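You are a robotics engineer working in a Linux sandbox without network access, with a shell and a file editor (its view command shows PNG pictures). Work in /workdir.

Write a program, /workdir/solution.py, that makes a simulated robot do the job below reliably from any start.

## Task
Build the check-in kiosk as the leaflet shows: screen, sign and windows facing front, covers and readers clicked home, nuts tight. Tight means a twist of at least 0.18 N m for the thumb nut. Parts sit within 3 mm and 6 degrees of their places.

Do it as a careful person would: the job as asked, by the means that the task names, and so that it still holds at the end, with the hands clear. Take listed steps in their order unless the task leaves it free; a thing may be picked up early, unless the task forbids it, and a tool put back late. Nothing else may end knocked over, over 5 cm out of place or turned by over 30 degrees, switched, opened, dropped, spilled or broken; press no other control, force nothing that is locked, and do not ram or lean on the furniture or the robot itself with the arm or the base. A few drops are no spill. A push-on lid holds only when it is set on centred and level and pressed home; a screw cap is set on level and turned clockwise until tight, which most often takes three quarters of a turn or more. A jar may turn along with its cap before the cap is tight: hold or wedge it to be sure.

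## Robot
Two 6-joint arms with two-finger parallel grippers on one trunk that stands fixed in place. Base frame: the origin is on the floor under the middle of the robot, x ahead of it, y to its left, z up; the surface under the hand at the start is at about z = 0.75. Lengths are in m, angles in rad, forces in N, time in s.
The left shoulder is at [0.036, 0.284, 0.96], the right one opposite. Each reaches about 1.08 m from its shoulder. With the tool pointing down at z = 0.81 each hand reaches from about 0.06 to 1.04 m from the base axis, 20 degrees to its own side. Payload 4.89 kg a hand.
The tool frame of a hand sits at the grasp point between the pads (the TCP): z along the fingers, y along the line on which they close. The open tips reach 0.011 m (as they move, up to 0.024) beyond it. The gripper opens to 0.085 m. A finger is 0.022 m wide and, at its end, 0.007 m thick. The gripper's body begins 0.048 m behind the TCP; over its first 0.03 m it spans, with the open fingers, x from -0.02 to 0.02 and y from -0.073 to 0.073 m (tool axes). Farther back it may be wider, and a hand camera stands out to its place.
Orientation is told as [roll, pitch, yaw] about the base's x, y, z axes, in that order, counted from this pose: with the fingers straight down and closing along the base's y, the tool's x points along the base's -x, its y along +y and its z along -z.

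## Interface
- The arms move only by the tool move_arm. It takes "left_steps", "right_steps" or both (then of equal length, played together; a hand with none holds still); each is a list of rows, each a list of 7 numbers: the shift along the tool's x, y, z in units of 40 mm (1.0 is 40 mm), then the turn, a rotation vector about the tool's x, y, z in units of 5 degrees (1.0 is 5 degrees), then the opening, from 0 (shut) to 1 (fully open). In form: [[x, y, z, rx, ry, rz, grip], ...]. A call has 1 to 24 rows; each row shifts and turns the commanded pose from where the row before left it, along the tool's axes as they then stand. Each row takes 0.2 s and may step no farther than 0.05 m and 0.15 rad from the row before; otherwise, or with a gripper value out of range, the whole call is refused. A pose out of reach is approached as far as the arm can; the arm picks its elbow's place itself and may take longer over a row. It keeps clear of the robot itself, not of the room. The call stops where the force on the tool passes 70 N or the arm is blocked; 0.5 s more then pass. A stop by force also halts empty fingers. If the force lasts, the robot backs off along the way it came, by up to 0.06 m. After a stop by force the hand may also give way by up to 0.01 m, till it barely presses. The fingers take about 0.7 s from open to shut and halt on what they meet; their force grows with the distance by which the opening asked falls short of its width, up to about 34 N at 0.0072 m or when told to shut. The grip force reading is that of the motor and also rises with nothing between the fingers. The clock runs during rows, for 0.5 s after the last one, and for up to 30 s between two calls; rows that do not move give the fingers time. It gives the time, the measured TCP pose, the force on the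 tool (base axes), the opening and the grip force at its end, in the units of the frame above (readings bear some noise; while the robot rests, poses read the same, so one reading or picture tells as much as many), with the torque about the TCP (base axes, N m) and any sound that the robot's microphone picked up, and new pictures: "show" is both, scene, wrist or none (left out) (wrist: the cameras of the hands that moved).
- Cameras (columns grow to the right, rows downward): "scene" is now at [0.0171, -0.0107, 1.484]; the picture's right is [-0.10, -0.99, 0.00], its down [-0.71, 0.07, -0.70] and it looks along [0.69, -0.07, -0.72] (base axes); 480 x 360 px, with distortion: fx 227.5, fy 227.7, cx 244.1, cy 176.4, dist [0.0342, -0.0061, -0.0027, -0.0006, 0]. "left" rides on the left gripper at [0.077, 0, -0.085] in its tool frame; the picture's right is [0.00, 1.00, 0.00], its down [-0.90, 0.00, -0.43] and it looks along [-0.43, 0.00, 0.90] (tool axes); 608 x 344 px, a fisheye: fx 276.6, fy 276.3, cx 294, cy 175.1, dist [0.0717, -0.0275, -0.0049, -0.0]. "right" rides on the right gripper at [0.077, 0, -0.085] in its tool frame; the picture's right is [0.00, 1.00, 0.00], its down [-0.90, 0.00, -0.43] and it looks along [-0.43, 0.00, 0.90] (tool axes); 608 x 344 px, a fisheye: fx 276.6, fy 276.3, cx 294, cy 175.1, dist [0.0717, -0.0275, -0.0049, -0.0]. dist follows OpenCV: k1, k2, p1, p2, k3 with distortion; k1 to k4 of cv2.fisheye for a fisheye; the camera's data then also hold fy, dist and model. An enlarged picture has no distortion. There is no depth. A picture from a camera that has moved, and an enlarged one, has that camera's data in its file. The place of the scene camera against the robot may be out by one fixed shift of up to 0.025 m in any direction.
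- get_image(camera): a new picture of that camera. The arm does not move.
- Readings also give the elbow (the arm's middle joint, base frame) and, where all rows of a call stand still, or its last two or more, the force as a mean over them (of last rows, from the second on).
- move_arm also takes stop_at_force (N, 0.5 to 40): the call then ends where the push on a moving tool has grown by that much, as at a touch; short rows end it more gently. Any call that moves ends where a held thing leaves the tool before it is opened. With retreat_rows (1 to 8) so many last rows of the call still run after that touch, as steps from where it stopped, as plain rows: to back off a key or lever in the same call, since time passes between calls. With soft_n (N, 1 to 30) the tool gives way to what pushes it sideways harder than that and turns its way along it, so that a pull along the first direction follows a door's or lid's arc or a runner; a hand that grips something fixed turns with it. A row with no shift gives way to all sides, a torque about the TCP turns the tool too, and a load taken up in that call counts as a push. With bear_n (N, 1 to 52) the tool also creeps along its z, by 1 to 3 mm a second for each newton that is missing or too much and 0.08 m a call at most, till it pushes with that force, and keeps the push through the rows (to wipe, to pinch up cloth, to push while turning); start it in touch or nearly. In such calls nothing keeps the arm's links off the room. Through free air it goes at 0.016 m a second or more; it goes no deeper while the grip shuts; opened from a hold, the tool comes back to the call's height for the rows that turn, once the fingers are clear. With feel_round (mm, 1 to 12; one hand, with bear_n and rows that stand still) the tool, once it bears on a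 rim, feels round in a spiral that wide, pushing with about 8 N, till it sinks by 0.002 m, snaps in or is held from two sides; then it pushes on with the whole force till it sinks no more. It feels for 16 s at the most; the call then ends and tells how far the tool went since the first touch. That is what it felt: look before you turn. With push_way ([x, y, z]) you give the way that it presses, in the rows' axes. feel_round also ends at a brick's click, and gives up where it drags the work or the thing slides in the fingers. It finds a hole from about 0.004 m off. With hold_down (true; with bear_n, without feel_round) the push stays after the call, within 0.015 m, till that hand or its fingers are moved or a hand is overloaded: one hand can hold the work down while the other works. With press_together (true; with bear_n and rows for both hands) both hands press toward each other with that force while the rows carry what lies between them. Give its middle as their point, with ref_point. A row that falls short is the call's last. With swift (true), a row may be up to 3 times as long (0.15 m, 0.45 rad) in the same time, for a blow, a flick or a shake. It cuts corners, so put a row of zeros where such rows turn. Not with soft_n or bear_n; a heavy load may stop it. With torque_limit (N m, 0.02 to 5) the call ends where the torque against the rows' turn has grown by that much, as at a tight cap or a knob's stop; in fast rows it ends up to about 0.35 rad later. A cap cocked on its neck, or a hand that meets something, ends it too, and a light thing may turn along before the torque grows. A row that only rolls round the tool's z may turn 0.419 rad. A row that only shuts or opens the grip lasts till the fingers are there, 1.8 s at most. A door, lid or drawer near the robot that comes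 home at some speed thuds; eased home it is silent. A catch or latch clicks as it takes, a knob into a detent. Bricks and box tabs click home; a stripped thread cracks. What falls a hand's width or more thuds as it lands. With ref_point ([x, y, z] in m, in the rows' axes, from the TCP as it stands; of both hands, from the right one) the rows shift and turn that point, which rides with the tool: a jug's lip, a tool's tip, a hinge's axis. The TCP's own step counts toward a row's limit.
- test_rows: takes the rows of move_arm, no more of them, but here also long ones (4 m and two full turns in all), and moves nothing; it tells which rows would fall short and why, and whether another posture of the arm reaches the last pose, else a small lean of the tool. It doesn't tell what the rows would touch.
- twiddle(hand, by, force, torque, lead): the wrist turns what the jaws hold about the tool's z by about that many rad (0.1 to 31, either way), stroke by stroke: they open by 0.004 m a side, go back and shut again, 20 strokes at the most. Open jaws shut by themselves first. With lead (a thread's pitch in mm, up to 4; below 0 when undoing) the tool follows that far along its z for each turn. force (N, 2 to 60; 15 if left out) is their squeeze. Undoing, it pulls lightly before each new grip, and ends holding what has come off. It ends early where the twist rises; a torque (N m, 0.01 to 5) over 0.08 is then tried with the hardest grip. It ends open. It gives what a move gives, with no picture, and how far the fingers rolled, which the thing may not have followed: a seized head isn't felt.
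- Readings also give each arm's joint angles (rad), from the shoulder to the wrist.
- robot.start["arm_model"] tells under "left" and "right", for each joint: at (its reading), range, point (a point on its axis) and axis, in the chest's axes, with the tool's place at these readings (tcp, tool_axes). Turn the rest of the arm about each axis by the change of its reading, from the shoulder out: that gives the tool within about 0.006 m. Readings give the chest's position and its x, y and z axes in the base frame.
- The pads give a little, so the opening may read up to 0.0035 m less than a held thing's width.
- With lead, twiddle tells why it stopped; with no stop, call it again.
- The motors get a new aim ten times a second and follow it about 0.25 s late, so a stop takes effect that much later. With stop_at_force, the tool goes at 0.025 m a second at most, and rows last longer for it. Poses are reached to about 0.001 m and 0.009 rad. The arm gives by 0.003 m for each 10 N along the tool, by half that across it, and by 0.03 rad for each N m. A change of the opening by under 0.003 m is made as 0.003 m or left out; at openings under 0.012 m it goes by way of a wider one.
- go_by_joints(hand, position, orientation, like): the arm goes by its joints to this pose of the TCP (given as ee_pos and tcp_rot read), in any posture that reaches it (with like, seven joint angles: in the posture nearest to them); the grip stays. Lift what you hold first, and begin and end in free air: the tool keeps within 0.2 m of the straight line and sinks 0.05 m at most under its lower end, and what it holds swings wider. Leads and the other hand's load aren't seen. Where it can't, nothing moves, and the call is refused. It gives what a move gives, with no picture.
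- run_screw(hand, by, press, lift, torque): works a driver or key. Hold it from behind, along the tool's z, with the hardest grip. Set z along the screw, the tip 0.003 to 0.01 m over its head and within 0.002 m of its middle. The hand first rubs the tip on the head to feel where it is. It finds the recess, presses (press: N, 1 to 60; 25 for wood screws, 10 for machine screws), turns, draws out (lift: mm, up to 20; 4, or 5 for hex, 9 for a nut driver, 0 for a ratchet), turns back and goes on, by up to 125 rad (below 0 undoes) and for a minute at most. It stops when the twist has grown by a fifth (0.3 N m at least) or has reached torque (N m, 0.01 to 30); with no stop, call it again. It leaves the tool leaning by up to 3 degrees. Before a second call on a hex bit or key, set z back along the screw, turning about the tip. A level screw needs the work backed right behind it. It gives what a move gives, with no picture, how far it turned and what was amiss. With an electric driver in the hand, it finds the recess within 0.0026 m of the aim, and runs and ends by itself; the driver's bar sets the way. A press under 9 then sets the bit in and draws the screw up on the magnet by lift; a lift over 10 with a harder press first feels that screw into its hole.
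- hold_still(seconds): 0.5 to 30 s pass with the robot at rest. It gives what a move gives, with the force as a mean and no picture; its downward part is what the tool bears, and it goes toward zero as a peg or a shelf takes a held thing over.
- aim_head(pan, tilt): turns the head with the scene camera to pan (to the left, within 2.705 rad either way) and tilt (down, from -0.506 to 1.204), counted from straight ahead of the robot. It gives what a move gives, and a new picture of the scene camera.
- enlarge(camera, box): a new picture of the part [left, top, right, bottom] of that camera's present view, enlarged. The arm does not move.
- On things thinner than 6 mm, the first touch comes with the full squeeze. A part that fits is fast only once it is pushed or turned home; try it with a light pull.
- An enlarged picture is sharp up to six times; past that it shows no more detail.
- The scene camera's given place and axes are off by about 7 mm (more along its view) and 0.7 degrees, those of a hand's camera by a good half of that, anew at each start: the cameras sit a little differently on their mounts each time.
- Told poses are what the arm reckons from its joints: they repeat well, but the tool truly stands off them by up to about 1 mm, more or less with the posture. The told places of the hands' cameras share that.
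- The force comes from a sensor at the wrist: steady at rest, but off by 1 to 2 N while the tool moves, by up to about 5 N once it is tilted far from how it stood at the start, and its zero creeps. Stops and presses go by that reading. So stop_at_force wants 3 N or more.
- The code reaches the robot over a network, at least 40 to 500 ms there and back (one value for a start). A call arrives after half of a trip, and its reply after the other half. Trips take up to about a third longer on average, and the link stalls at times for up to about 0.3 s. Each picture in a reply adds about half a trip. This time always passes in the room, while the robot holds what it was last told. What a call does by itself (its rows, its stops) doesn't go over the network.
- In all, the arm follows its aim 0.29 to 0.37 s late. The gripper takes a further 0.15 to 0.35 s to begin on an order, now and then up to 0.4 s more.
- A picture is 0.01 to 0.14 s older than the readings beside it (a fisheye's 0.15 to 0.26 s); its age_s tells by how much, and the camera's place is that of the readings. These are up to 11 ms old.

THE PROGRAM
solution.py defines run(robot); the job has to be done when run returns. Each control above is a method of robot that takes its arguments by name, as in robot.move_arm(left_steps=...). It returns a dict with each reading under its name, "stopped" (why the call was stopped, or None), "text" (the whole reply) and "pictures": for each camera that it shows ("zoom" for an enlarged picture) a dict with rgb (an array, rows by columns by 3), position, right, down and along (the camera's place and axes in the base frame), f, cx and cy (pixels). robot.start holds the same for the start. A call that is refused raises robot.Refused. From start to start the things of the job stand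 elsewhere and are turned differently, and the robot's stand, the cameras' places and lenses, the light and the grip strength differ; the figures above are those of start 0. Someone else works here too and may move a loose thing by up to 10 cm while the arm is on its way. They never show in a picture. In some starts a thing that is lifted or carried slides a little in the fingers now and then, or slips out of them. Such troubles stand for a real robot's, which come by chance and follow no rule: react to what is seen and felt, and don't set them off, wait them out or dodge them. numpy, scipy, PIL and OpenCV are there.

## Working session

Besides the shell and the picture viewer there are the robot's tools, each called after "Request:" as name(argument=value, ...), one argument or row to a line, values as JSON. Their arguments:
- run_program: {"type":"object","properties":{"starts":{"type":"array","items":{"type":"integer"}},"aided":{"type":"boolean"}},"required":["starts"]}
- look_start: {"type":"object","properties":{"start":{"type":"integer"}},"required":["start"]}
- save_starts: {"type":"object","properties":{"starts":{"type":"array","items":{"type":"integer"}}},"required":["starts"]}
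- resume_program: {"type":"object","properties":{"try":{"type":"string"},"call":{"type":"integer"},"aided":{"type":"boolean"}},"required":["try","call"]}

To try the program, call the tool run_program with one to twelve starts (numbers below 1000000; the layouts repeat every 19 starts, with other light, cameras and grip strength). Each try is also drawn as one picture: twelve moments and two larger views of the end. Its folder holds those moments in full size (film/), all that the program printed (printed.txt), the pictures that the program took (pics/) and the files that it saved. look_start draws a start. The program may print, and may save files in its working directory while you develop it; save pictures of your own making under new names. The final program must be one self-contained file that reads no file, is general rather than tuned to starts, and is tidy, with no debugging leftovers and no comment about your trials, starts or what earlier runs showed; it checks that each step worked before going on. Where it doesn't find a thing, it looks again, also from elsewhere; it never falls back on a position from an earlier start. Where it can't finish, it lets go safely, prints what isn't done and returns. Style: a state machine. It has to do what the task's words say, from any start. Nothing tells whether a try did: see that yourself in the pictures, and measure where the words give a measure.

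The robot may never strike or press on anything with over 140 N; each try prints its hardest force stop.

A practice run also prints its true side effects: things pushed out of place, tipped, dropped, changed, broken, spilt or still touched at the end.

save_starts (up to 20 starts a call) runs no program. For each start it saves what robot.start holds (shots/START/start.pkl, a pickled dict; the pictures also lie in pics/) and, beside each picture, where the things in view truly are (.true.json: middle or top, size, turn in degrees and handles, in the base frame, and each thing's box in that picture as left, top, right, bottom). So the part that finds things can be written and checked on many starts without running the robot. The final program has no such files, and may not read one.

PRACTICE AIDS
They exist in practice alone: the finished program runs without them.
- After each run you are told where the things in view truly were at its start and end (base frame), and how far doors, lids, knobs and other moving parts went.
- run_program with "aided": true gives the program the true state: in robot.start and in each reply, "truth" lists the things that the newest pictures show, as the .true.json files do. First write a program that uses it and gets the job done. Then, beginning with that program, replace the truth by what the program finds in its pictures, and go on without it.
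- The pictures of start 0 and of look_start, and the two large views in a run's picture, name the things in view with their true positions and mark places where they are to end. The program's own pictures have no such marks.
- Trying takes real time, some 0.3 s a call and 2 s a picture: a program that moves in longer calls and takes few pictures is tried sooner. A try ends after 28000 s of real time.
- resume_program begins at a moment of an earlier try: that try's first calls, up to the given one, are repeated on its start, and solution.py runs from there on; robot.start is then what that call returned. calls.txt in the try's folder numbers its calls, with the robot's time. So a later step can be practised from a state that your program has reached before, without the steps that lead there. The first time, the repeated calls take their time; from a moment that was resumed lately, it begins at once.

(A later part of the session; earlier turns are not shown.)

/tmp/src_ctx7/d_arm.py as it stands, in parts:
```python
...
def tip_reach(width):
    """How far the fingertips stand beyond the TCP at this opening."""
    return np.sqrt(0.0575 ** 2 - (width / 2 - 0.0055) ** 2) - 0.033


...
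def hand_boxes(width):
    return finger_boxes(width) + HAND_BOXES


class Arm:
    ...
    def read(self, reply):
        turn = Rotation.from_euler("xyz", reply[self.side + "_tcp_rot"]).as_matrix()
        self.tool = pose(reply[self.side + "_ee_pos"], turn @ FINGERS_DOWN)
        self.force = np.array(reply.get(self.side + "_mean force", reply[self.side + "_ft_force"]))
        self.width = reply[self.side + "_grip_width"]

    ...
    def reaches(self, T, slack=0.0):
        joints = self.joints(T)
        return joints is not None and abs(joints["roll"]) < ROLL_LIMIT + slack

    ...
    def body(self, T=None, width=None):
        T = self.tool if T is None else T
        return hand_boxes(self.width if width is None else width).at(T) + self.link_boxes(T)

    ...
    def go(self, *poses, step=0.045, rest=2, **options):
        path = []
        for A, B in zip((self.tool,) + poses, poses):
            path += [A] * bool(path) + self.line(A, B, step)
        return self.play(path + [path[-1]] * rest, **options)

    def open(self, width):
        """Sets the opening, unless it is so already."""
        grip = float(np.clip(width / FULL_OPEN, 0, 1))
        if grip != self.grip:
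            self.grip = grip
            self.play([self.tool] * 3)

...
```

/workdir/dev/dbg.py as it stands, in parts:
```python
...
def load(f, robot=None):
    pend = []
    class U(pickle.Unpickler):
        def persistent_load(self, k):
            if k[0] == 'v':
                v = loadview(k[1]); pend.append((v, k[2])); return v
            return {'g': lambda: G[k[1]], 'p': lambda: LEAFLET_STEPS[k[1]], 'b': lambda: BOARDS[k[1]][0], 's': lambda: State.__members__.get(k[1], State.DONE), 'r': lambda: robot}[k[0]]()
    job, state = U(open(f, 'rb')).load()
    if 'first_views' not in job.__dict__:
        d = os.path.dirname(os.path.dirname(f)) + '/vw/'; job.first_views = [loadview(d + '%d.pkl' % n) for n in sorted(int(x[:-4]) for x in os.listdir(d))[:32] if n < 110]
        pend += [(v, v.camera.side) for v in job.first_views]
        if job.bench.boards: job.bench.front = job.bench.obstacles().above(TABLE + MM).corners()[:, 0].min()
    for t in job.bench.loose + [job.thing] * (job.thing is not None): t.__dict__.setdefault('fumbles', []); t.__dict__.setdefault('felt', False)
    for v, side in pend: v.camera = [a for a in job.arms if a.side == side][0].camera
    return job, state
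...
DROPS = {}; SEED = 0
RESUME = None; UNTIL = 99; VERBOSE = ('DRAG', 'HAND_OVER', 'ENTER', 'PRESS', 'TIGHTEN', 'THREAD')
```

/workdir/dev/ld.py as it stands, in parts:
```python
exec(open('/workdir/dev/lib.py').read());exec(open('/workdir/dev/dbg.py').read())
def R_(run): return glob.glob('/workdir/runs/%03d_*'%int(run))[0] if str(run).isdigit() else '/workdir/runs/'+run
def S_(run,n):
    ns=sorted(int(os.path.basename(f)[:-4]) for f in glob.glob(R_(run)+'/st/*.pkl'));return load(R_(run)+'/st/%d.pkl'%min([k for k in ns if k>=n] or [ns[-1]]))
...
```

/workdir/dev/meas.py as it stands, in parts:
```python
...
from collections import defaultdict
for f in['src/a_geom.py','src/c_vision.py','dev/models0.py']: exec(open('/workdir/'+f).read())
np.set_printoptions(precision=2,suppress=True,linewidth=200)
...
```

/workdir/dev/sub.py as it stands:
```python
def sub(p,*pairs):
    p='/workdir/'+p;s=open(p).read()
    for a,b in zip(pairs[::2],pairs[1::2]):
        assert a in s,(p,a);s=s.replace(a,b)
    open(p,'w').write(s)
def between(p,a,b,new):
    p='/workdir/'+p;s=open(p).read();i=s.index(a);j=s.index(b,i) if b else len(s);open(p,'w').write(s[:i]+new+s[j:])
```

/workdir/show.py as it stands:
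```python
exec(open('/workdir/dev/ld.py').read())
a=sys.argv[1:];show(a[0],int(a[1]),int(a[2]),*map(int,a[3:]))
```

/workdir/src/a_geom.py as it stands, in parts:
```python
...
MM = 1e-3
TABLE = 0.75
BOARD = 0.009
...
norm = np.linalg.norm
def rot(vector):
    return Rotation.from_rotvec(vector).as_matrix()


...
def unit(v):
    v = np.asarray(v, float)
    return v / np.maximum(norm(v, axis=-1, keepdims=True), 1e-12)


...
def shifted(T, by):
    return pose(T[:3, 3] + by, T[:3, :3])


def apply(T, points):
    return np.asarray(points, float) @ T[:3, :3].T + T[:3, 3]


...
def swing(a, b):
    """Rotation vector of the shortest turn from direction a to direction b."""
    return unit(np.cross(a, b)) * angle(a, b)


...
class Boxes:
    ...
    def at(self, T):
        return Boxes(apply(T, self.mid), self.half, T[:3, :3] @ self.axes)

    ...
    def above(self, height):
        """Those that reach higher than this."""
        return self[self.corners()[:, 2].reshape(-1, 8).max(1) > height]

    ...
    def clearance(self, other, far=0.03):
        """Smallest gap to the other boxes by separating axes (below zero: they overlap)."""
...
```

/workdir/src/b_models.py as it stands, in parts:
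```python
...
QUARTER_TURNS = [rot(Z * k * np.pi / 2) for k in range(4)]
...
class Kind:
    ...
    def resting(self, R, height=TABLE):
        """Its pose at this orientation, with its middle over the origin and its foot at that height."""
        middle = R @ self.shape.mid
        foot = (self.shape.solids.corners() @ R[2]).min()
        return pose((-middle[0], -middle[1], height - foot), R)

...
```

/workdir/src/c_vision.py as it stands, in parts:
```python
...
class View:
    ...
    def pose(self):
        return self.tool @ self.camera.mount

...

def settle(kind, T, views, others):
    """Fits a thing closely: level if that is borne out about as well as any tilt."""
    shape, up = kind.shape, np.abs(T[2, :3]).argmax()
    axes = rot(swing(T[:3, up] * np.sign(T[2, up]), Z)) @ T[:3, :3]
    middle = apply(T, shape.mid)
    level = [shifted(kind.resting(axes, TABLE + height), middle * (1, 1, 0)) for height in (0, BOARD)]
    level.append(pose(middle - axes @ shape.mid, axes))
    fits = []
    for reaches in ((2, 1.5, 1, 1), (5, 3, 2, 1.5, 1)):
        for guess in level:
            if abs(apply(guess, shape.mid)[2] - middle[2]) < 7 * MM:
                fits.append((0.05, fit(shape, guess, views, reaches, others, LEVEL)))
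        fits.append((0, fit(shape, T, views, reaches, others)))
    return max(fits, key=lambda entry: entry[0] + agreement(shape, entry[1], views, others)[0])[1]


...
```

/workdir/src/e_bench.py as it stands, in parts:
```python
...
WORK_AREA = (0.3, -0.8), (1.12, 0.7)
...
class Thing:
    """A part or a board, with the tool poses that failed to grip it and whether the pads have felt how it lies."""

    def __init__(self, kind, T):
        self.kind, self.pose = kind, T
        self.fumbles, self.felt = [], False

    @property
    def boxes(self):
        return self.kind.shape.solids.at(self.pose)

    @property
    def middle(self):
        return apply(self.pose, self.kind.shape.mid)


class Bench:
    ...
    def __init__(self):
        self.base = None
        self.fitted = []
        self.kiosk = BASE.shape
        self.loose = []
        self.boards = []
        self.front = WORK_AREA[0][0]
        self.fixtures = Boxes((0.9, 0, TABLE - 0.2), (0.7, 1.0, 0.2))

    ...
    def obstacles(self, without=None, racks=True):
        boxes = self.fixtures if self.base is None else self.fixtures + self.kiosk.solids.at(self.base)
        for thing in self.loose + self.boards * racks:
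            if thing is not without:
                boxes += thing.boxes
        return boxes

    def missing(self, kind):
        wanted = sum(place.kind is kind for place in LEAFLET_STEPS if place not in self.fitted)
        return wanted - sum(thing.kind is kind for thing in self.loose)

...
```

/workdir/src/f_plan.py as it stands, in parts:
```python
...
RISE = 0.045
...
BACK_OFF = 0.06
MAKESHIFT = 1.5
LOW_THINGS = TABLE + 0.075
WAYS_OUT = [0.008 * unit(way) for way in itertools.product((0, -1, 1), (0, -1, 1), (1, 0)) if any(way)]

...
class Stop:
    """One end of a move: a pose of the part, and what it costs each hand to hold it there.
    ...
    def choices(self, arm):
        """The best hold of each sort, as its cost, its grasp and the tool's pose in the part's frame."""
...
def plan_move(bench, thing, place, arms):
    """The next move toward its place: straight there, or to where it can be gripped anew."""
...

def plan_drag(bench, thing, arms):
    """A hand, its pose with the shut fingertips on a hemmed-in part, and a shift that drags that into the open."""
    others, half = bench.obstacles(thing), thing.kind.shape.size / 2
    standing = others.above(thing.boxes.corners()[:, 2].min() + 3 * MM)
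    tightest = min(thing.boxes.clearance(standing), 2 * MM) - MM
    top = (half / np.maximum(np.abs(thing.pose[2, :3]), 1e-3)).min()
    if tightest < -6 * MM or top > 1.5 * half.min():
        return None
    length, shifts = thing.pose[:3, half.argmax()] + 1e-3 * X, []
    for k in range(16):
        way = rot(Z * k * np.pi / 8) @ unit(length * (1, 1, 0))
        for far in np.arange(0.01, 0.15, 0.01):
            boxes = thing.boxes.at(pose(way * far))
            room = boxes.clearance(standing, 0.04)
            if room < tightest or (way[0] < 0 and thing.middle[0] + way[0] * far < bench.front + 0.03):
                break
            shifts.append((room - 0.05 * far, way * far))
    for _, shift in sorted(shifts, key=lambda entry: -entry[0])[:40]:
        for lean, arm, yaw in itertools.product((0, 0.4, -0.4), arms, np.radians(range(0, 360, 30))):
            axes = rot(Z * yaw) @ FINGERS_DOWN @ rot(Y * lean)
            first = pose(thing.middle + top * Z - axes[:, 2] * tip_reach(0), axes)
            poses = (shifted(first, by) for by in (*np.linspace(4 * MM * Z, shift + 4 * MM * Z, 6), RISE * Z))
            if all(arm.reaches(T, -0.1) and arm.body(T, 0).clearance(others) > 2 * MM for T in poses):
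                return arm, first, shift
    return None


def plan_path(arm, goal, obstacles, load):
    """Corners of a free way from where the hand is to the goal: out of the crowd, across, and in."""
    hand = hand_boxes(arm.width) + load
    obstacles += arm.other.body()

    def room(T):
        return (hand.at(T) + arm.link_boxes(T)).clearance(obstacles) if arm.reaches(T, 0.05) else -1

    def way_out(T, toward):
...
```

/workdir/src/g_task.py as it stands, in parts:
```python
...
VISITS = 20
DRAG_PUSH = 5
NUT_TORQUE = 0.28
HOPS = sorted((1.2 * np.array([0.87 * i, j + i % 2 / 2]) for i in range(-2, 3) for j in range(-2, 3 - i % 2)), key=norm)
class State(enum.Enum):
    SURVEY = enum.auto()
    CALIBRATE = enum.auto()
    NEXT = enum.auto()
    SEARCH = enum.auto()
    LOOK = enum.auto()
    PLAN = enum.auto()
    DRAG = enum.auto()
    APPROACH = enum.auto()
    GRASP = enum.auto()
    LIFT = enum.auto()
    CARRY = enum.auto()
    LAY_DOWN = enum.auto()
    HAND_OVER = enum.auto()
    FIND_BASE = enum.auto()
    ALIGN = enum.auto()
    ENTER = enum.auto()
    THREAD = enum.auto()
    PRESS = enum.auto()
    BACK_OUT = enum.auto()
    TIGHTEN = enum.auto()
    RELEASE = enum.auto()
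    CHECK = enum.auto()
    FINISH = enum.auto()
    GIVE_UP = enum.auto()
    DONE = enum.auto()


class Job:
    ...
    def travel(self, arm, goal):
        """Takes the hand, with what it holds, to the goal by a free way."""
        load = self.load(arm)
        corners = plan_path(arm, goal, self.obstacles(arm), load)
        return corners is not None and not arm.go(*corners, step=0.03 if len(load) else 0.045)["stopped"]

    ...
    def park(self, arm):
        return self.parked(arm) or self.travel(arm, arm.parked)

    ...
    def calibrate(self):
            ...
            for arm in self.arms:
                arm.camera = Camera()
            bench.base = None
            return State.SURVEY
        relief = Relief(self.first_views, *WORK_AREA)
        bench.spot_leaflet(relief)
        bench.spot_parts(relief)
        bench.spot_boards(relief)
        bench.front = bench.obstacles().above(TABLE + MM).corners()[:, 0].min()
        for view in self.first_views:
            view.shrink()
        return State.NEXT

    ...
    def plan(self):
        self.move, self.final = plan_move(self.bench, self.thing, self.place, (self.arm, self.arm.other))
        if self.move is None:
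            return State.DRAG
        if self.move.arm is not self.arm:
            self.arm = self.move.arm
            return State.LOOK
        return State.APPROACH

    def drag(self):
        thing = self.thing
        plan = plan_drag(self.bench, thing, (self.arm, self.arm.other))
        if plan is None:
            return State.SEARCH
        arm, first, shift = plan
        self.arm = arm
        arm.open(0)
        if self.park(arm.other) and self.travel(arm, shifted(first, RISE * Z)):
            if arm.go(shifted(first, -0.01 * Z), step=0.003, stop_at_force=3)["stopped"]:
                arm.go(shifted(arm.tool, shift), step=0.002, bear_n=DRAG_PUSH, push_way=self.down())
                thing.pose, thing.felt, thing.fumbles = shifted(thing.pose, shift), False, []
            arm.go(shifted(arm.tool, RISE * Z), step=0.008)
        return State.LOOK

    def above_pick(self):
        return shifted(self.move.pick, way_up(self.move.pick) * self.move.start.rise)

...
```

View /workdir/v/a.png

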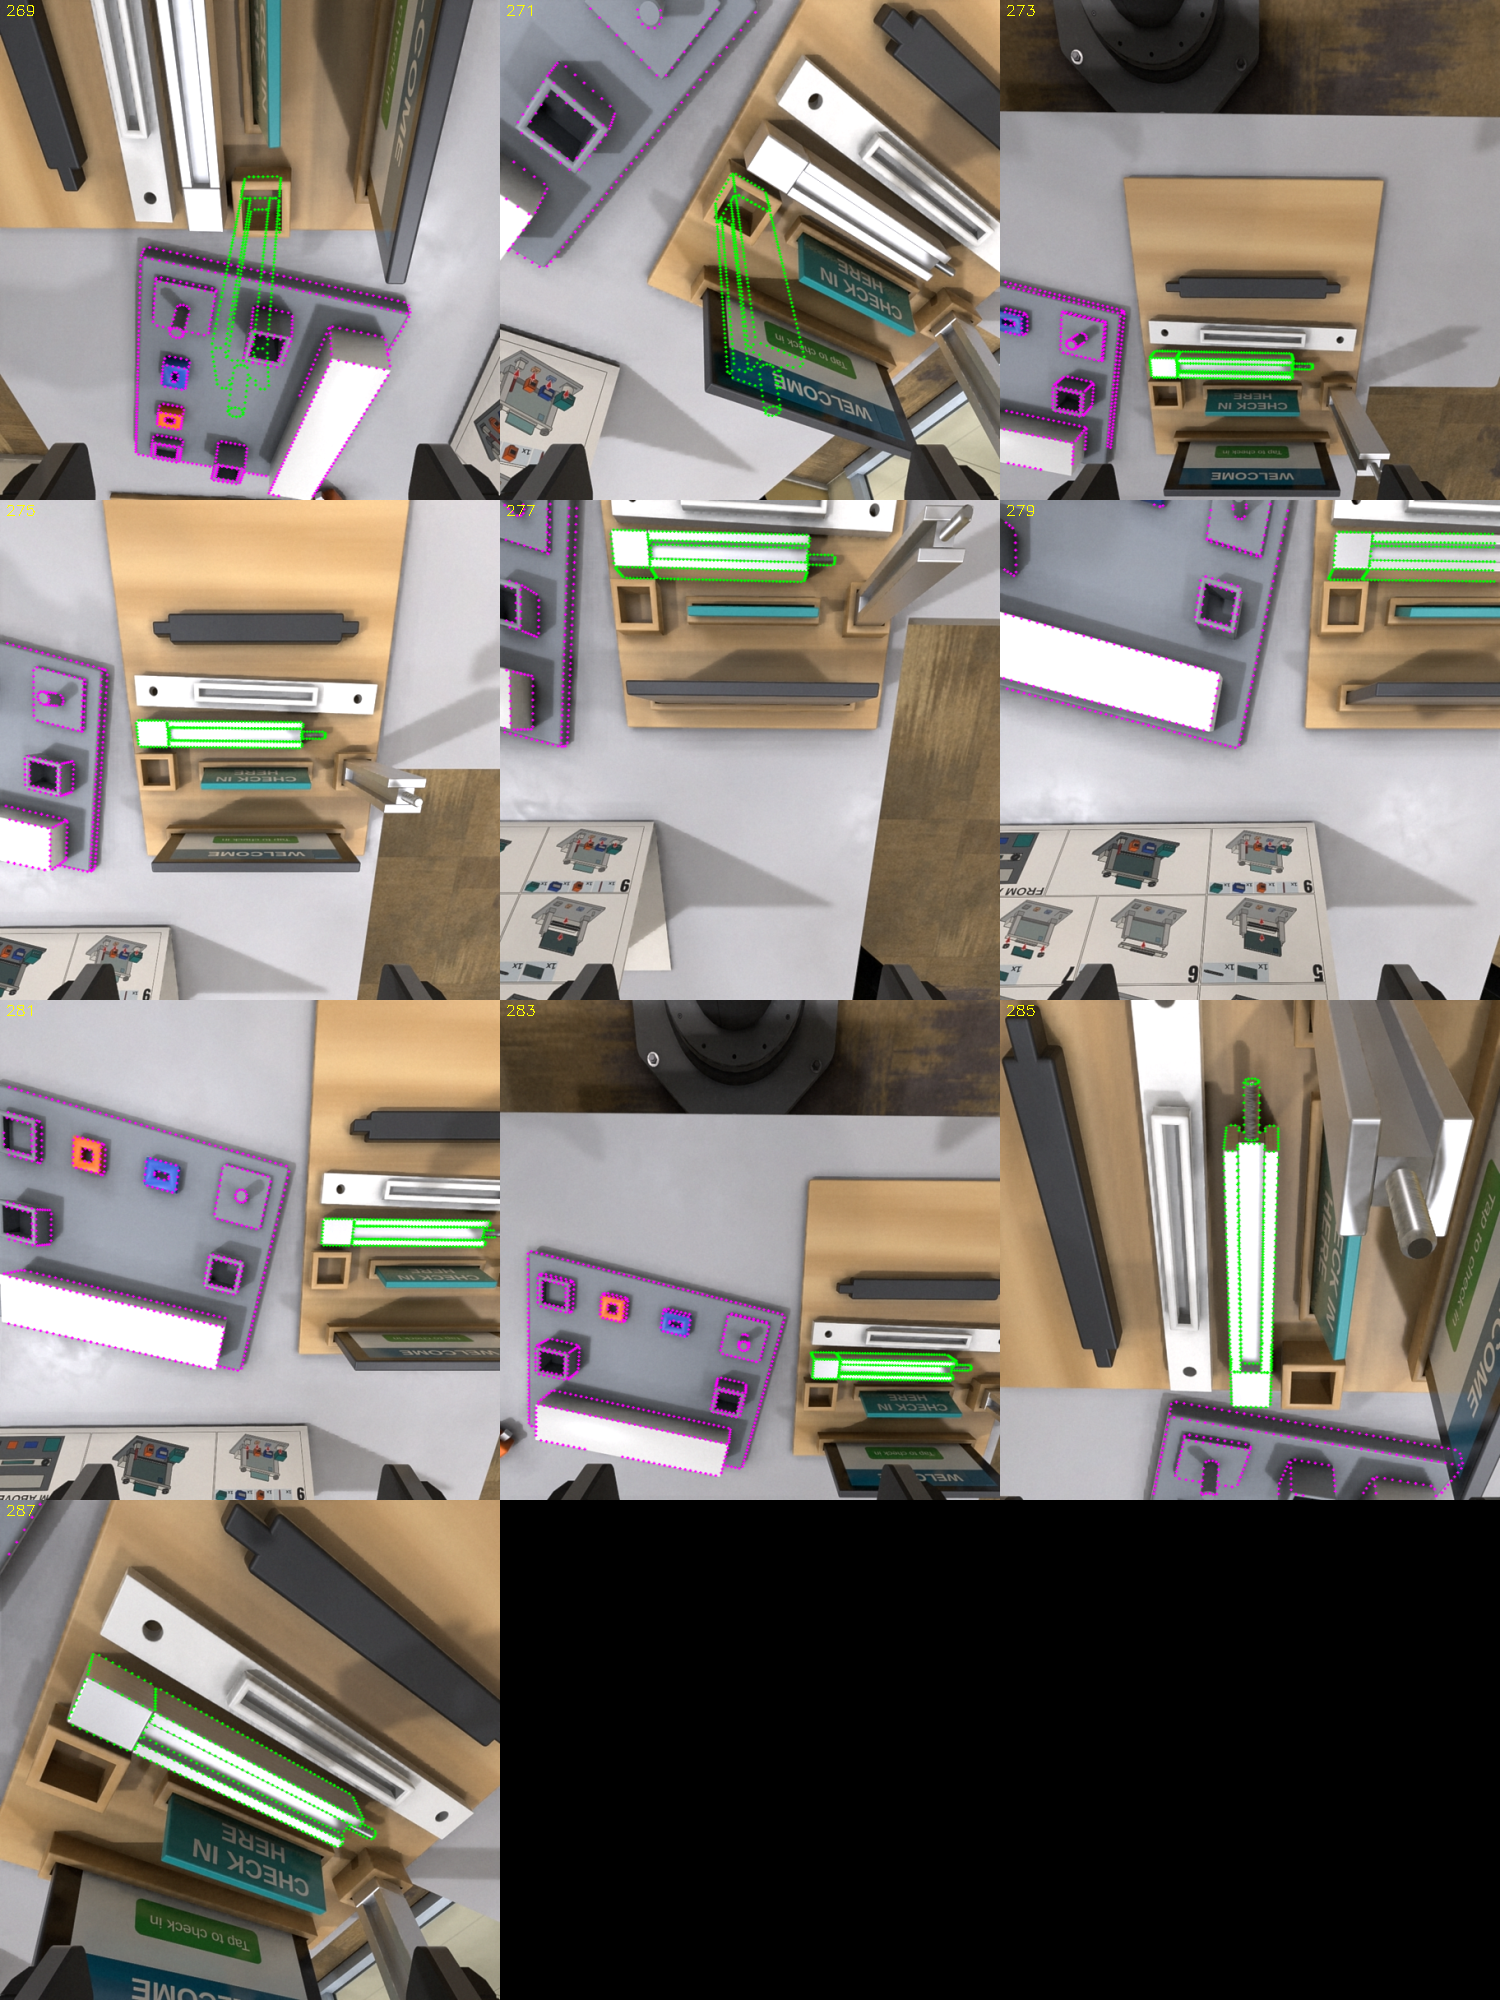

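```bash
cd /workdir; sed -n 4,14p runs/027_start10/log.txt | cut -c1-190; grep -A8 "^#29[01] " runs/027_start10/texts.txt | cut -c1-400; cat > /tmp/t.py <<'EOF'
exec(open('/workdir/dev/ld.py').read())
job,st=S_(27,287);b=job.bench;t=time.time();th=job.thing
print(th.pose, b.front)
for o in b.loose+b.boards: print(o.kind.name, round(1e3*th.boxes.clearance(o.boxes),1), end='; ')
print(th.boxes.clearance(b.kiosk.solids.at(b.base)))
d=plan_drag(b,job.thing,(job.arm,job.arm.other));print(d and (d[0].side,d[1],d[2]),time.time()-t)
s=Stop(th.kind,th.pose,b.obstacles(th));print(len(s.choices(job.arm)),len(s.choices(job.arm.other)))
s=Stop(th.kind,th.pose,b.obstacles(th),opening=0.005);print(len(s.choices(job.arm)),len(s.choices(job.arm.other)))
EOF
OMP_NUM_THREADS=1 python /tmp/t.py
```

```text
287 PLAN 
    #288 move  h=nan F=[-0.6 -0.4  1.3] M=[-0.04 -0.04 -0.04] w=0.0  
    #289 move  h=nan F=[-0.2 -0.3  0. ] M=[ 0.02 -0.05  0.03] w=0.0  
    #290 move stop_at_force=3 h=nan F=[-0.2 -0.3  1.5] M=[ 0.02 -0.03  0.01] w=0.0 18 (left hand): TOUCH's line, as far along as the tool got 
    #291 move bear_n=5 h=nan F=[-0.8  2.6  4.6] M=[ 0.03 -0.03  0.04] w=0.0  
    #292 move  h=nan F=[-0.3 -0.4  0. ] M=[ 0.07 -0.08 -0.01] w=0.0  
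287 DRAG 
292 LOOK [0.  9.5 0.5] [-0. -0. -0.]
297 PLAN 
    #298 move  h=nan F=[-0.5 -0.6  1.2] M=[-0.03 -0.02 -0.01] w=0.0  
    #299 move  h=nan F=[-0.1 -0.2  0. ] M=[-0.01 -0.03  0.02] w=0.0  
#290 move_arm {'left_steps': 21, 'stop_at_force': 3}
t: 682.5
left_ee_pos: [0.5814, 0.1905, 0.8071]
left_tcp_rot: [0.0, 0.002, -0.003]
left_ft_force: [-0.2, -0.3, 1.5]
left_moment: [0.02, -0.03, 0.01]
left_grip_width: 0.0
left_grasp_force: 27.0
left_joint angles: [0.178, 0.466, 0.0, 1.939, 2.403, 1.571, 0.175]
--
#291 move_arm {'left_steps': 7, 'bear_n': 5, 'push_way': [-0.0019999986666669337, 4.235164736271502e-22, 0.9999980000006667]}
t: 684.9
left_ee_pos: [0.5816, 0.1805, 0.8071]
left_tcp_rot: [0.001, 0.0, -0.002]
left_ft_force: [-0.5, 3.2, 5.4]
left_mean force: [-0.77, 2.62, 4.6]
left_moment: [0.03, -0.03, 0.04]
left_grip_width: 0.0
left_grasp_force: 26.9
[[-0.    -1.     0.012  0.581]
 [ 0.     0.012  1.     0.104]
 [-1.     0.     0.     0.771]
 [ 0.     0.     0.     1.   ]] 0.4053078862964885
post 19.5; tablet 30.0; sign 16.5; rail 4.5; sill 30.0; printer cover 30.0; blue reader 30.0; stylus 30.0; orange reader 30.0; label roll 30.0; thumb nut 30.0; thumb nut 30.0; stylus holder 30.0; post -22.0; frame board 0.4; small parts board 30.0; 0.03
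('left', array([[-1.   ,  0.   ,  0.   ,  0.582],
       [ 0.   ,  1.   ,  0.   ,  0.19 ],
       [ 0.   ,  0.   , -1.   ,  0.808],
       [ 0.   ,  0.   ,  0.   ,  1.   ]]), array([-0.  , -0.01,  0.  ])) 0.017373085021972656
0 0
0 0
```

```bash
cd /workdir; cat > /tmp/e10.py <<'EOF'
exec(open('/workdir/dev/sub.py').read())
between('src/f_plan.py','def plan_drag','def plan_path','''def pushes(bench, thing):
    """Shifts of a hemmed-in part that meet nothing and keep it on the table, those first that free it best."""
    kind, others, boxes = thing.kind, bench.obstacles(thing), thing.boxes
    standing = others.above(boxes.corners()[:, 2].min() + 3 * MM)
    tightest = min(boxes.clearance(standing), 2 * MM) - MM
    flat = Stop(kind, levelled(kind.shape, thing.pose), others, steepest=0.6)
    holds = np.argwhere(np.isfinite(flat.tilt_cost))
    hands = [hand_boxes(flat.widths[n] + 0.016).at(flat.tools[s, n]) for s, n in holds[::len(holds) // 50 + 1]]
    length = unit(thing.pose[:3, kind.shape.size.argmax()] * (1, 1, 0) + MM * X)
    found = []
    for way in (rot(Z * k * np.pi / 8) @ length for k in range(16)):
        if tightest < -6 * MM or any(way @ jam > 0.9 for jam in thing.jams):
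            continue
        for far in np.arange(0.01, 0.15, 0.01):
            shift = pose(way * far)
            safe = bench.inland(thing.middle + way * far) > min(bench.inland(thing.middle), 0.01)
            if boxes.at(shift).clearance(standing) < tightest or not safe:
                break
            freedom = sum(hand.at(shift).clearance(others, 0.01) > 4 * MM for hand in hands) / (len(hands) + 1)
            found += [(np.sqrt(freedom) - 2 * far, way * far)] * bool(freedom)
    return [shift for _, shift in sorted(found, key=lambda entry: -entry[0])]


def plan_push(bench, thing, arms):
    """A hand, its pose with the shut fingers just behind the part, and the shift that it is to give the part."""
    others, boxes = bench.obstacles(thing), thing.boxes
    heights = boxes.corners()[:, 2]
    hand, depths = hand_boxes(0), (heights.min() + 2.5 * MM, thing.middle[2] - 4 * MM, heights.max() - 7 * MM)
    for shift in pushes(bench, thing)[:60]:
        way = unit(shift)
        for lean, z, turn in itertools.product((0, 0.4, -0.4), depths, QUARTER_TURNS):
            axes = rot(np.cross(Z, way) * lean) @ np.c_[way, np.cross(way, Z), -Z] @ turn
            first = pose((*thing.middle[:2], z), axes) @ pose(-tip_reach(0) * Z)
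            while hand.at(first).clearance(boxes) < RUN_UP:
                first = shifted(first, -way * MM)
            stroke = np.r_[np.linspace(RISE * Z, 0 * Z, 3), np.linspace(0 * Z, shift + RUN_UP * way, 8)]
            for arm in arms:
                poses = (shifted(first, by) for by in stroke)
                if all(arm.reaches(T, -0.1) and arm.body(T, 0).clearance(others) > 1.2 * MM for T in poses):
                    return arm, first, shift
    return None


''')
sub('src/f_plan.py','MAKESHIFT = 1.5\n','MAKESHIFT = 1.5\nRUN_UP = 0.004\n')
sub('src/c_vision.py','''def settle(kind, T, views, others):
    """Fits a thing closely: level if that is borne out about as well as any tilt."""
    shape, up = kind.shape, np.abs(T[2, :3]).argmax()
    axes = rot(swing(T[:3, up] * np.sign(T[2, up]), Z)) @ T[:3, :3]
    middle = apply(T, shape.mid)
    level = [shifted(kind.resting(axes, TABLE + height), middle * (1, 1, 0)) for height in (0, BOARD)]
    level.append(pose(middle - axes @ shape.mid, axes))
''','''def levelled(shape, T):
    """The pose turned about the shape's middle until the nearest side is level."""
    up = np.abs(T[2, :3]).argmax()
    axes = rot(swing(T[:3, up] * np.sign(T[2, up]), Z)) @ T[:3, :3]
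    return pose(apply(T, shape.mid) - axes @ shape.mid, axes)


def settle(kind, T, views, others):
    """Fits a thing closely: level if that is borne out about as well as any tilt."""
    shape = kind.shape
    middle, flat = apply(T, shape.mid), levelled(shape, T)
    level = [shifted(kind.resting(flat[:3, :3], TABLE + height), middle * (1, 1, 0)) for height in (0, BOARD)] + [flat]
''')
sub('src/e_bench.py','''    """A part or a board, with the tool poses that failed to grip it and whether the pads have felt how it lies."""
''','''    """A part or a board.

    fumbles: the tool poses that failed to grip it. jams: the ways in which it could not be pushed.
    felt: whether the pads have told on which side it lies.
    """
''','self.fumbles, self.felt = [], False','self.fumbles, self.jams, self.felt = [], [], False',
'        self.front = WORK_AREA[0][0]\n','        self.safe_ground = None\n',
'''    def missing(self, kind):''','''    def mark_ground(self):
        """Takes the ground between the things, as they stand now, for table."""
        corners = self.obstacles()[len(self.fixtures):].corners()
        self.safe_ground = cv2.convexHull(corners[:, :2].astype(np.float32))

    def inland(self, point):
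        """How far inside of that ground a point lies."""
        return cv2.pointPolygonTest(self.safe_ground, (float(point[0]), float(point[1])), True)

    def missing(self, kind):''')
sub('src/g_task.py','DRAG_PUSH = 5\n','','    DRAG = enum','    PUSH = enum','State.DRAG','State.PUSH',
'        bench.front = bench.obstacles().above(TABLE + MM).corners()[:, 0].min()\n','        bench.mark_ground()\n')
between('src/g_task.py','    def drag(self):','    def above_pick','''    def push(self):
        """Shoves a part that has no room for a grip into the open."""
        thing = self.thing
        plan = plan_push(self.bench, thing, (self.arm, self.arm.other))
        if plan is None:
            return State.SEARCH
        arm, first, shift = plan
        self.arm, way, moved = arm, unit(shift), 0
        arm.open(0)
        if self.park(arm.other) and self.travel(arm, shifted(first, RISE * Z)):
            if not arm.go(first, step=0.004, stop_at_force=4)["stopped"]:
                arm.go(shifted(first, shift + RUN_UP * way), step=0.003, stop_at_force=7)
                moved = max((arm.tool - first)[:3, 3] @ way - RUN_UP, 0)
                arm.go(shifted(arm.tool, -way * RUN_UP), step=0.002, rest=0)
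            arm.go(shifted(arm.tool, RISE * Z), step=0.008)
        thing.pose, thing.felt, thing.fumbles = shifted(thing.pose, way * moved), False, []
        thing.jams += [way] * bool(moved < 0.7 * norm(shift))
        return State.LOOK

''')
sub('dev/dbg.py',"        if job.bench.boards: job.bench.front = job.bench.obstacles().above(TABLE + MM).corners()[:, 0].min()\n","",
"    for t in job.bench.loose + [job.thing]","    if job.bench.boards and job.bench.__dict__.get('safe_ground') is None: job.bench.mark_ground()\n    for t in job.bench.loose + [job.thing]",
"t.__dict__.setdefault('felt', False)","t.__dict__.setdefault('felt', False); t.__dict__.setdefault('jams', [])","('DRAG',","('PUSH',")
EOF
python /tmp/e10.py; ./dev.sh "RESUME=[(('026_start12',281),3),(('026_start16',696),13),(('026_start10',266),5)]"; cat > /tmp/t.py <<'EOF'
exec(open('/workdir/dev/ld.py').read())
for run,n in ((27,287),('026_start16',705)):
    job,st=S_(run,n);b=job.bench;t=time.time();th=job.thing
    P=pushes(b,th);print(np.array(P[:6]),time.time()-t)
    d=plan_push(b,job.thing,(job.arm,job.arm.other));print(d and (d[0].side,d[1],d[2]),time.time()-t)
    if d:
        th.pose=shifted(th.pose,d[2]);m,f=plan_move(b,job.thing,job.place,(job.arm,job.arm.other));print(m and (m.cost,m.width),f,time.time()-t)
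EOF
OMP_NUM_THREADS=1 python /tmp/t.py
```

```text
[[0.002 0.13  0.   ]
 [0.002 0.12  0.   ]
 [0.001 0.11  0.   ]] 2.5999133586883545
('right', array([[ 1.   , -0.013,  0.   ,  0.581],
       [-0.013, -1.   ,  0.   ,  0.084],
       [ 0.   ,  0.   , -1.   ,  0.786],
       [ 0.   ,  0.   ,  0.   ,  1.   ]]), array([0.002, 0.13 , 0.   ])) 2.7592291831970215
(np.float64(2.7536714534806936), np.float64(0.0216)) True 2.854450225830078
[[ 0.099 -0.011  0.   ]
 [ 0.08  -0.009  0.   ]
 [ 0.089 -0.01   0.   ]
 [ 0.07  -0.008  0.   ]
 [-0.058 -0.017  0.   ]
 [-0.067 -0.02   0.   ]] 0.8133156299591064
('left', array([[ 0.916, -0.108,  0.387,  0.697],
       [-0.099, -0.994, -0.042, -0.193],
       [ 0.389,  0.   , -0.921,  0.787],
       [ 0.   ,  0.   ,  0.   ,  1.   ]]), array([ 0.02 , -0.002,  0.   ])) 8.623278856277466
(np.float64(3.9163054880395207), np.float64(0.022)) True 10.105977773666382
```

Request:
resume_program(
  try="026_start10",
  call=266,
  aided=true,
)

```text
start 10: the program ran to its end; ended at 1494 s after 341 calls; force stops 0; side effects: none; picture: runs/028_start10/film.png
truly, at the start (base frame, m): kiosk base middle [0.595, -0.075, 0.772], turned -104.0 degrees; ballast block middle [0.427, -0.509, 0.774], turned 156.0 degrees; ballast block middle [0.405, -0.227, 0.765], turned -160.0 degrees; power pack middle [0.602, -0.502, 0.774], turned 59.0 degrees; frame post middle [0.615, 0.308, 0.845], turned -90.0 degrees; frame post middle [0.615, 0.116, 0.845], turned -90.0 degrees; tablet sill middle [0.5, 0.212, 0.767], turned -90.0 degrees; check-in tablet middle [0.68, 0.212, 0.811], turned -90.0 degrees; frame rail middle [0.553, 0.212, 0.769], turned -90.0 degrees; header sign middle [0.615, 0.212, 0.782], turned -90.0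 degrees; label roll middle [0.527, -0.522, 0.773], turned 22.0 degrees; stylus holder middle [0.834, -0.41, 0.77], turned -161.0 degrees; stylus middle [0.667, -0.337, 0.806], turned -90.0 degrees; ballast cover middle [0.435, 0.212, 0.777], turned -90.0 degrees; thumb nut middle [0.443, -0.372, 0.766], turned -90.0 degrees; thumb nut middle [0.461, -0.444, 0.766], turned -145.0 degrees
truly, at the end (base frame, m): kiosk base middle [0.595, -0.075, 0.772], turned -104.0 degrees; frame post middle [0.615, 0.308, 0.845], turned -90.0 degrees; frame post middle [0.576, 0.198, 0.77], turned -1.0 degrees; tablet sill middle [0.5, 0.212, 0.767], turned -90.0 degrees; check-in tablet middle [0.68, 0.212, 0.811], turned -90.0 degrees; frame rail middle [0.552, 0.212, 0.769], turned -91.0 degrees; header sign middle [0.619, 0.212, 0.782], turned -90.0 degrees; label roll middle [0.527, -0.522, 0.773], turned 22.0 degrees; stylus holder middle [0.834, -0.41, 0.77], turned -161.0 degrees; stylus middle [0.667, -0.337, 0.806], turned -90.0 degrees; ballast cover middle [0.661, -0.091, 0.782], turned -104.0 degrees; thumb nut middle [0.443, -0.372, 0.766], turned -90.0 degrees; thumb nut middle [0.461, -0.444, 0.766], turned -145.0 degrees; printer cover middle [0.589, -0.412, 0.779], turned -90.0 degrees; card reader middle [0.589, -0.33, 0.784], turned -90.0 degrees; ticket scanner middle [0.686, -0.271, 0.769], turned 34.0 degrees
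Not done: post, post, sill, tablet, rail, thumb nut, thumb nut, sign, stylus holder, label roll, orange reader, blue reader, printer cover, stylus
[]
[]
END t=1493 real=743 cpu=398
```

Request:
resume_program(
  try="026_start12",
  call=281,
  aided=true,
)

```text
start 12: the program ran to its end; ended at 825 s after 93 calls; force stops 0; side effects: none; picture: runs/029_start12/film.png
truly, at the start (base frame, m): kiosk base middle [0.756, 0.057, 0.772], turned 78.0 degrees; ballast block middle [0.518, -0.237, 0.764], turned -112.0 degrees; ballast block middle [0.651, -0.373, 0.774], turned 178.0 degrees; power pack middle [0.526, -0.155, 0.764], turned 101.0 degrees; frame post middle [0.765, 0.458, 0.845], turned -90.0 degrees; frame post middle [0.765, 0.266, 0.845], turned -90.0 degrees; tablet sill middle [0.628, 0.54, 0.758], turned -8.0 degrees; check-in tablet middle [0.83, 0.362, 0.811], turned -90.0 degrees; frame rail middle [0.703, 0.362, 0.769], turned -90.0 degrees; header sign middle [0.765, 0.362, 0.782], turned -90.0 degrees; label roll middle [0.586, -0.441, 0.764], turned -28.0 degrees; stylus holder middle [0.831, -0.373, 0.779], turned 15.0 degrees; stylus middle [0.817, -0.187, 0.806], turned -90.0 degrees; ballast cover middle [0.585, 0.362, 0.777], turned -90.0 degrees; thumb nut middle [0.593, -0.222, 0.766], turned -90.0 degrees; thumb nut middle [0.593, -0.302, 0.766], turned -90.0 degrees
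truly, at the end (base frame, m): kiosk base middle [0.756, 0.057, 0.772], turned 78.0 degrees; ballast block middle [0.675, 0.003, 0.779], turned 78.0 degrees; ballast block middle [0.704, 0.14, 0.779], turned -102.0 degrees; power pack middle [0.689, 0.072, 0.779], turned 78.0 degrees; frame post middle [0.765, 0.458, 0.845], turned -90.0 degrees; frame post middle [0.765, 0.266, 0.845], turned -90.0 degrees; tablet sill middle [0.628, 0.54, 0.758], turned -8.0 degrees; check-in tablet middle [0.83, 0.362, 0.811], turned -90.0 degrees; frame rail middle [0.703, 0.362, 0.769], turned -90.0 degrees; header sign middle [0.765, 0.362, 0.782], turned -90.0 degrees; label roll middle [0.586, -0.441, 0.764], turned -28.0 degrees; stylus holder middle [0.831, -0.373, 0.779], turned 15.0 degrees; stylus middle [0.817, -0.187, 0.806], turned -90.0 degrees; ballast cover middle [0.585, 0.362, 0.777], turned -90.0 degrees; thumb nut middle [0.593, -0.222, 0.766], turned -90.0 degrees; thumb nut middle [0.593, -0.302, 0.766], turned -90.0 degrees
['344 ballast block LO PL AP GR LI CA AL EN PR RE CH']
['335 OFF ballast block [ 0.2  0.1 -0.9] tilt 0/180']
END t=825 real=101 cpu=14
```

```bash
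cd /workdir; grep -v "^    #" runs/029_start12/log.txt | cut -c1-150 | head -24;  cut -c1-170 runs/028_start10/log.txt | head -50; python show.py 28 284 300 500 3
```

```text
281 LOOK [-0.3 -1.3 -0.1] [ 0.  -0.   0.9]
286 PLAN right cost 0.5 w 28 tilt 0 0 final True
286 APPROACH [ 0.3  0.2 -0.2] [-0.  -0.  -0.8]
289 GRASP 
292 LIFT 
296 LOOK [ 0.7 -0.1  0.4] [0.  0.  0.2]
301 PLAN right cost 4.4 w 50 tilt 45 45 final False
301 APPROACH [-0.  -0.1 -0. ] [ 0.  -0.  -0.1]
304 GRASP 
307 LIFT 
308 CARRY 
    follow 0.70>0.86/60 [-0.4 -0.6 -0.2] [-0.  -2.9  0.1] kiosk 0.55/24
309 LAY_DOWN 
314 LOOK [-1.1 -0.5 -2.2] [-0.1  0.1 -0.2]
319 PLAN right cost 0.5 w 28 tilt 0 0 final True
319 APPROACH [ 0.  -0.1  0.1] [0.  0.  0.6]
322 GRASP 
325 LIFT 
326 CARRY 
    follow 0.57>0.73/86 0.62>0.72/106 [-0.5  0.2 -0.4] [-0.   0.5 -0.1] kiosk 0.79/329 0.79/316
    follow 0.80>0.80/86 0.77>0.77/105 [-0.2 -0.  -0.1] [-0. -0.  0.] kiosk 0.75/94 0.77/287
    335 OFF ballast block [ 0.2  0.1 -0.9] tilt 0/180
328 ALIGN  base [-0.4  0.5 -0.4] [ 0. -0. -0.]
336 ENTER 
266 LOOK 
273 SEARCH found [0.584 0.197 0.775] up [ 0.271  0.962 -0.026]
285 LOOK [-0.7  1.9  2.3] [ 0.2  2.7 -0.6]
291 PLAN 
291 PUSH 
291 SEARCH found [0.731 0.333 0.762] up [-0.321  0.947 -0.004]
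291 LOOK [ 21.    4.8 -23.1] [   0.1 -177.4  -29.2]
297 PLAN 
297 PUSH 
297 SEARCH found [0.584 0.21  0.775] up [ 0.316  0.947 -0.056]
330 LOOK [-17.9 -11.   14.1] [  9.1 -31.3  -2.3]
337 PLAN left cost 4.1 w 23 tilt 39 44 final True
337 APPROACH [ 0. -0. -0.] [-0.2 -0.4 -0. ]
341 GRASP 
346 SEARCH found [0.372 0.171 0.772] up [-0.211 -0.977  0.037]
346 LOOK [ -9.    6.9 -35.8] [-2.1  7.   0.6]
354 PLAN 
354 PUSH 
354 SEARCH found [0.576 0.198 0.771] up [-0.019  1.    -0.   ]
419 LOOK [-0.3 -0.3 -1. ] [0.  1.1 0. ]
424 PLAN 
424 PUSH 
424 SEARCH found [0.576 0.199 0.771] up [0.001 1.    0.001]
489 LOOK [-0.3 -0.6 -0.8] [-0. -0. -0.]
494 PLAN 
494 PUSH 
494 SEARCH found [0.551 0.17  0.785] up [-1.     0.016  0.006]
494 LOOK [  1.   19.6 -23.9] [ 0.4 89.1  0.2]
498 PLAN left cost 1.0 w 23 tilt 0 0 final False
498 APPROACH [ 0.   0.  -0.1] [0. 0. 0.]
    #503 move stop_at_force=6 h=nan F=[-0.2 -0.4  0.1] M=[ 0.06 -0.04  0.04] w=35.5 8 (left hand): TOUCH's line, as far along as the tool got 
501 GRASP 
505 LOOK [-0.2 -0.2  0. ] [  -1.5 -180.    -0. ]
510 PLAN left cost 1.1 w 23 tilt 0 0 final False
510 APPROACH [ 0.1  0.  -0.2] [0. 0. 0.]
    #515 move stop_at_force=6 h=nan F=[-0.9 -0.2  1.9] M=[ 0.02 -0.01  0.01] w=36.0 9 (left hand): TOUCH's line, as far along as the tool got 
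513 GRASP 
517 LOOK [ -0.3 -21.6   0.1] [  0.   -0.  179.9]
522 PLAN left cost 2.0 w 23 tilt 7 7 final False
522 APPROACH [-0.1  0.   0.1] [-0. -0. -0.]
    #527 move stop_at_force=6 h=nan F=[ 0.6 -0.5 -0.3] M=[0.06 0.06 0.01] w=36.0 8 (left hand): TOUCH's line, as far along as the tool got 
525 GRASP 
529 LOOK [ 0.2 21.8 -0.2] [-180.     1.6    0. ]
534 PLAN left cost 2.4 w 23 tilt 22 22 final False
534 APPROACH [ 0.1  0.  -0.1] [0. 0. 0.]
    #539 move stop_at_force=6 h=nan F=[-1.  -0.2  2.2] M=[-0.01 -0.08  0.02] w=36.0 7 (left hand): TOUCH's line, as far along as the tool got 
537 GRASP 
541 LOOK [-0.  -0.5  0.7] [-0. -0. -0.]
546 PLAN left cost 4.8 w 23 tilt 30 59 final True
546 APPROACH [ 0.1  0.1 -0.1] [ 0. -0.  0.]
```

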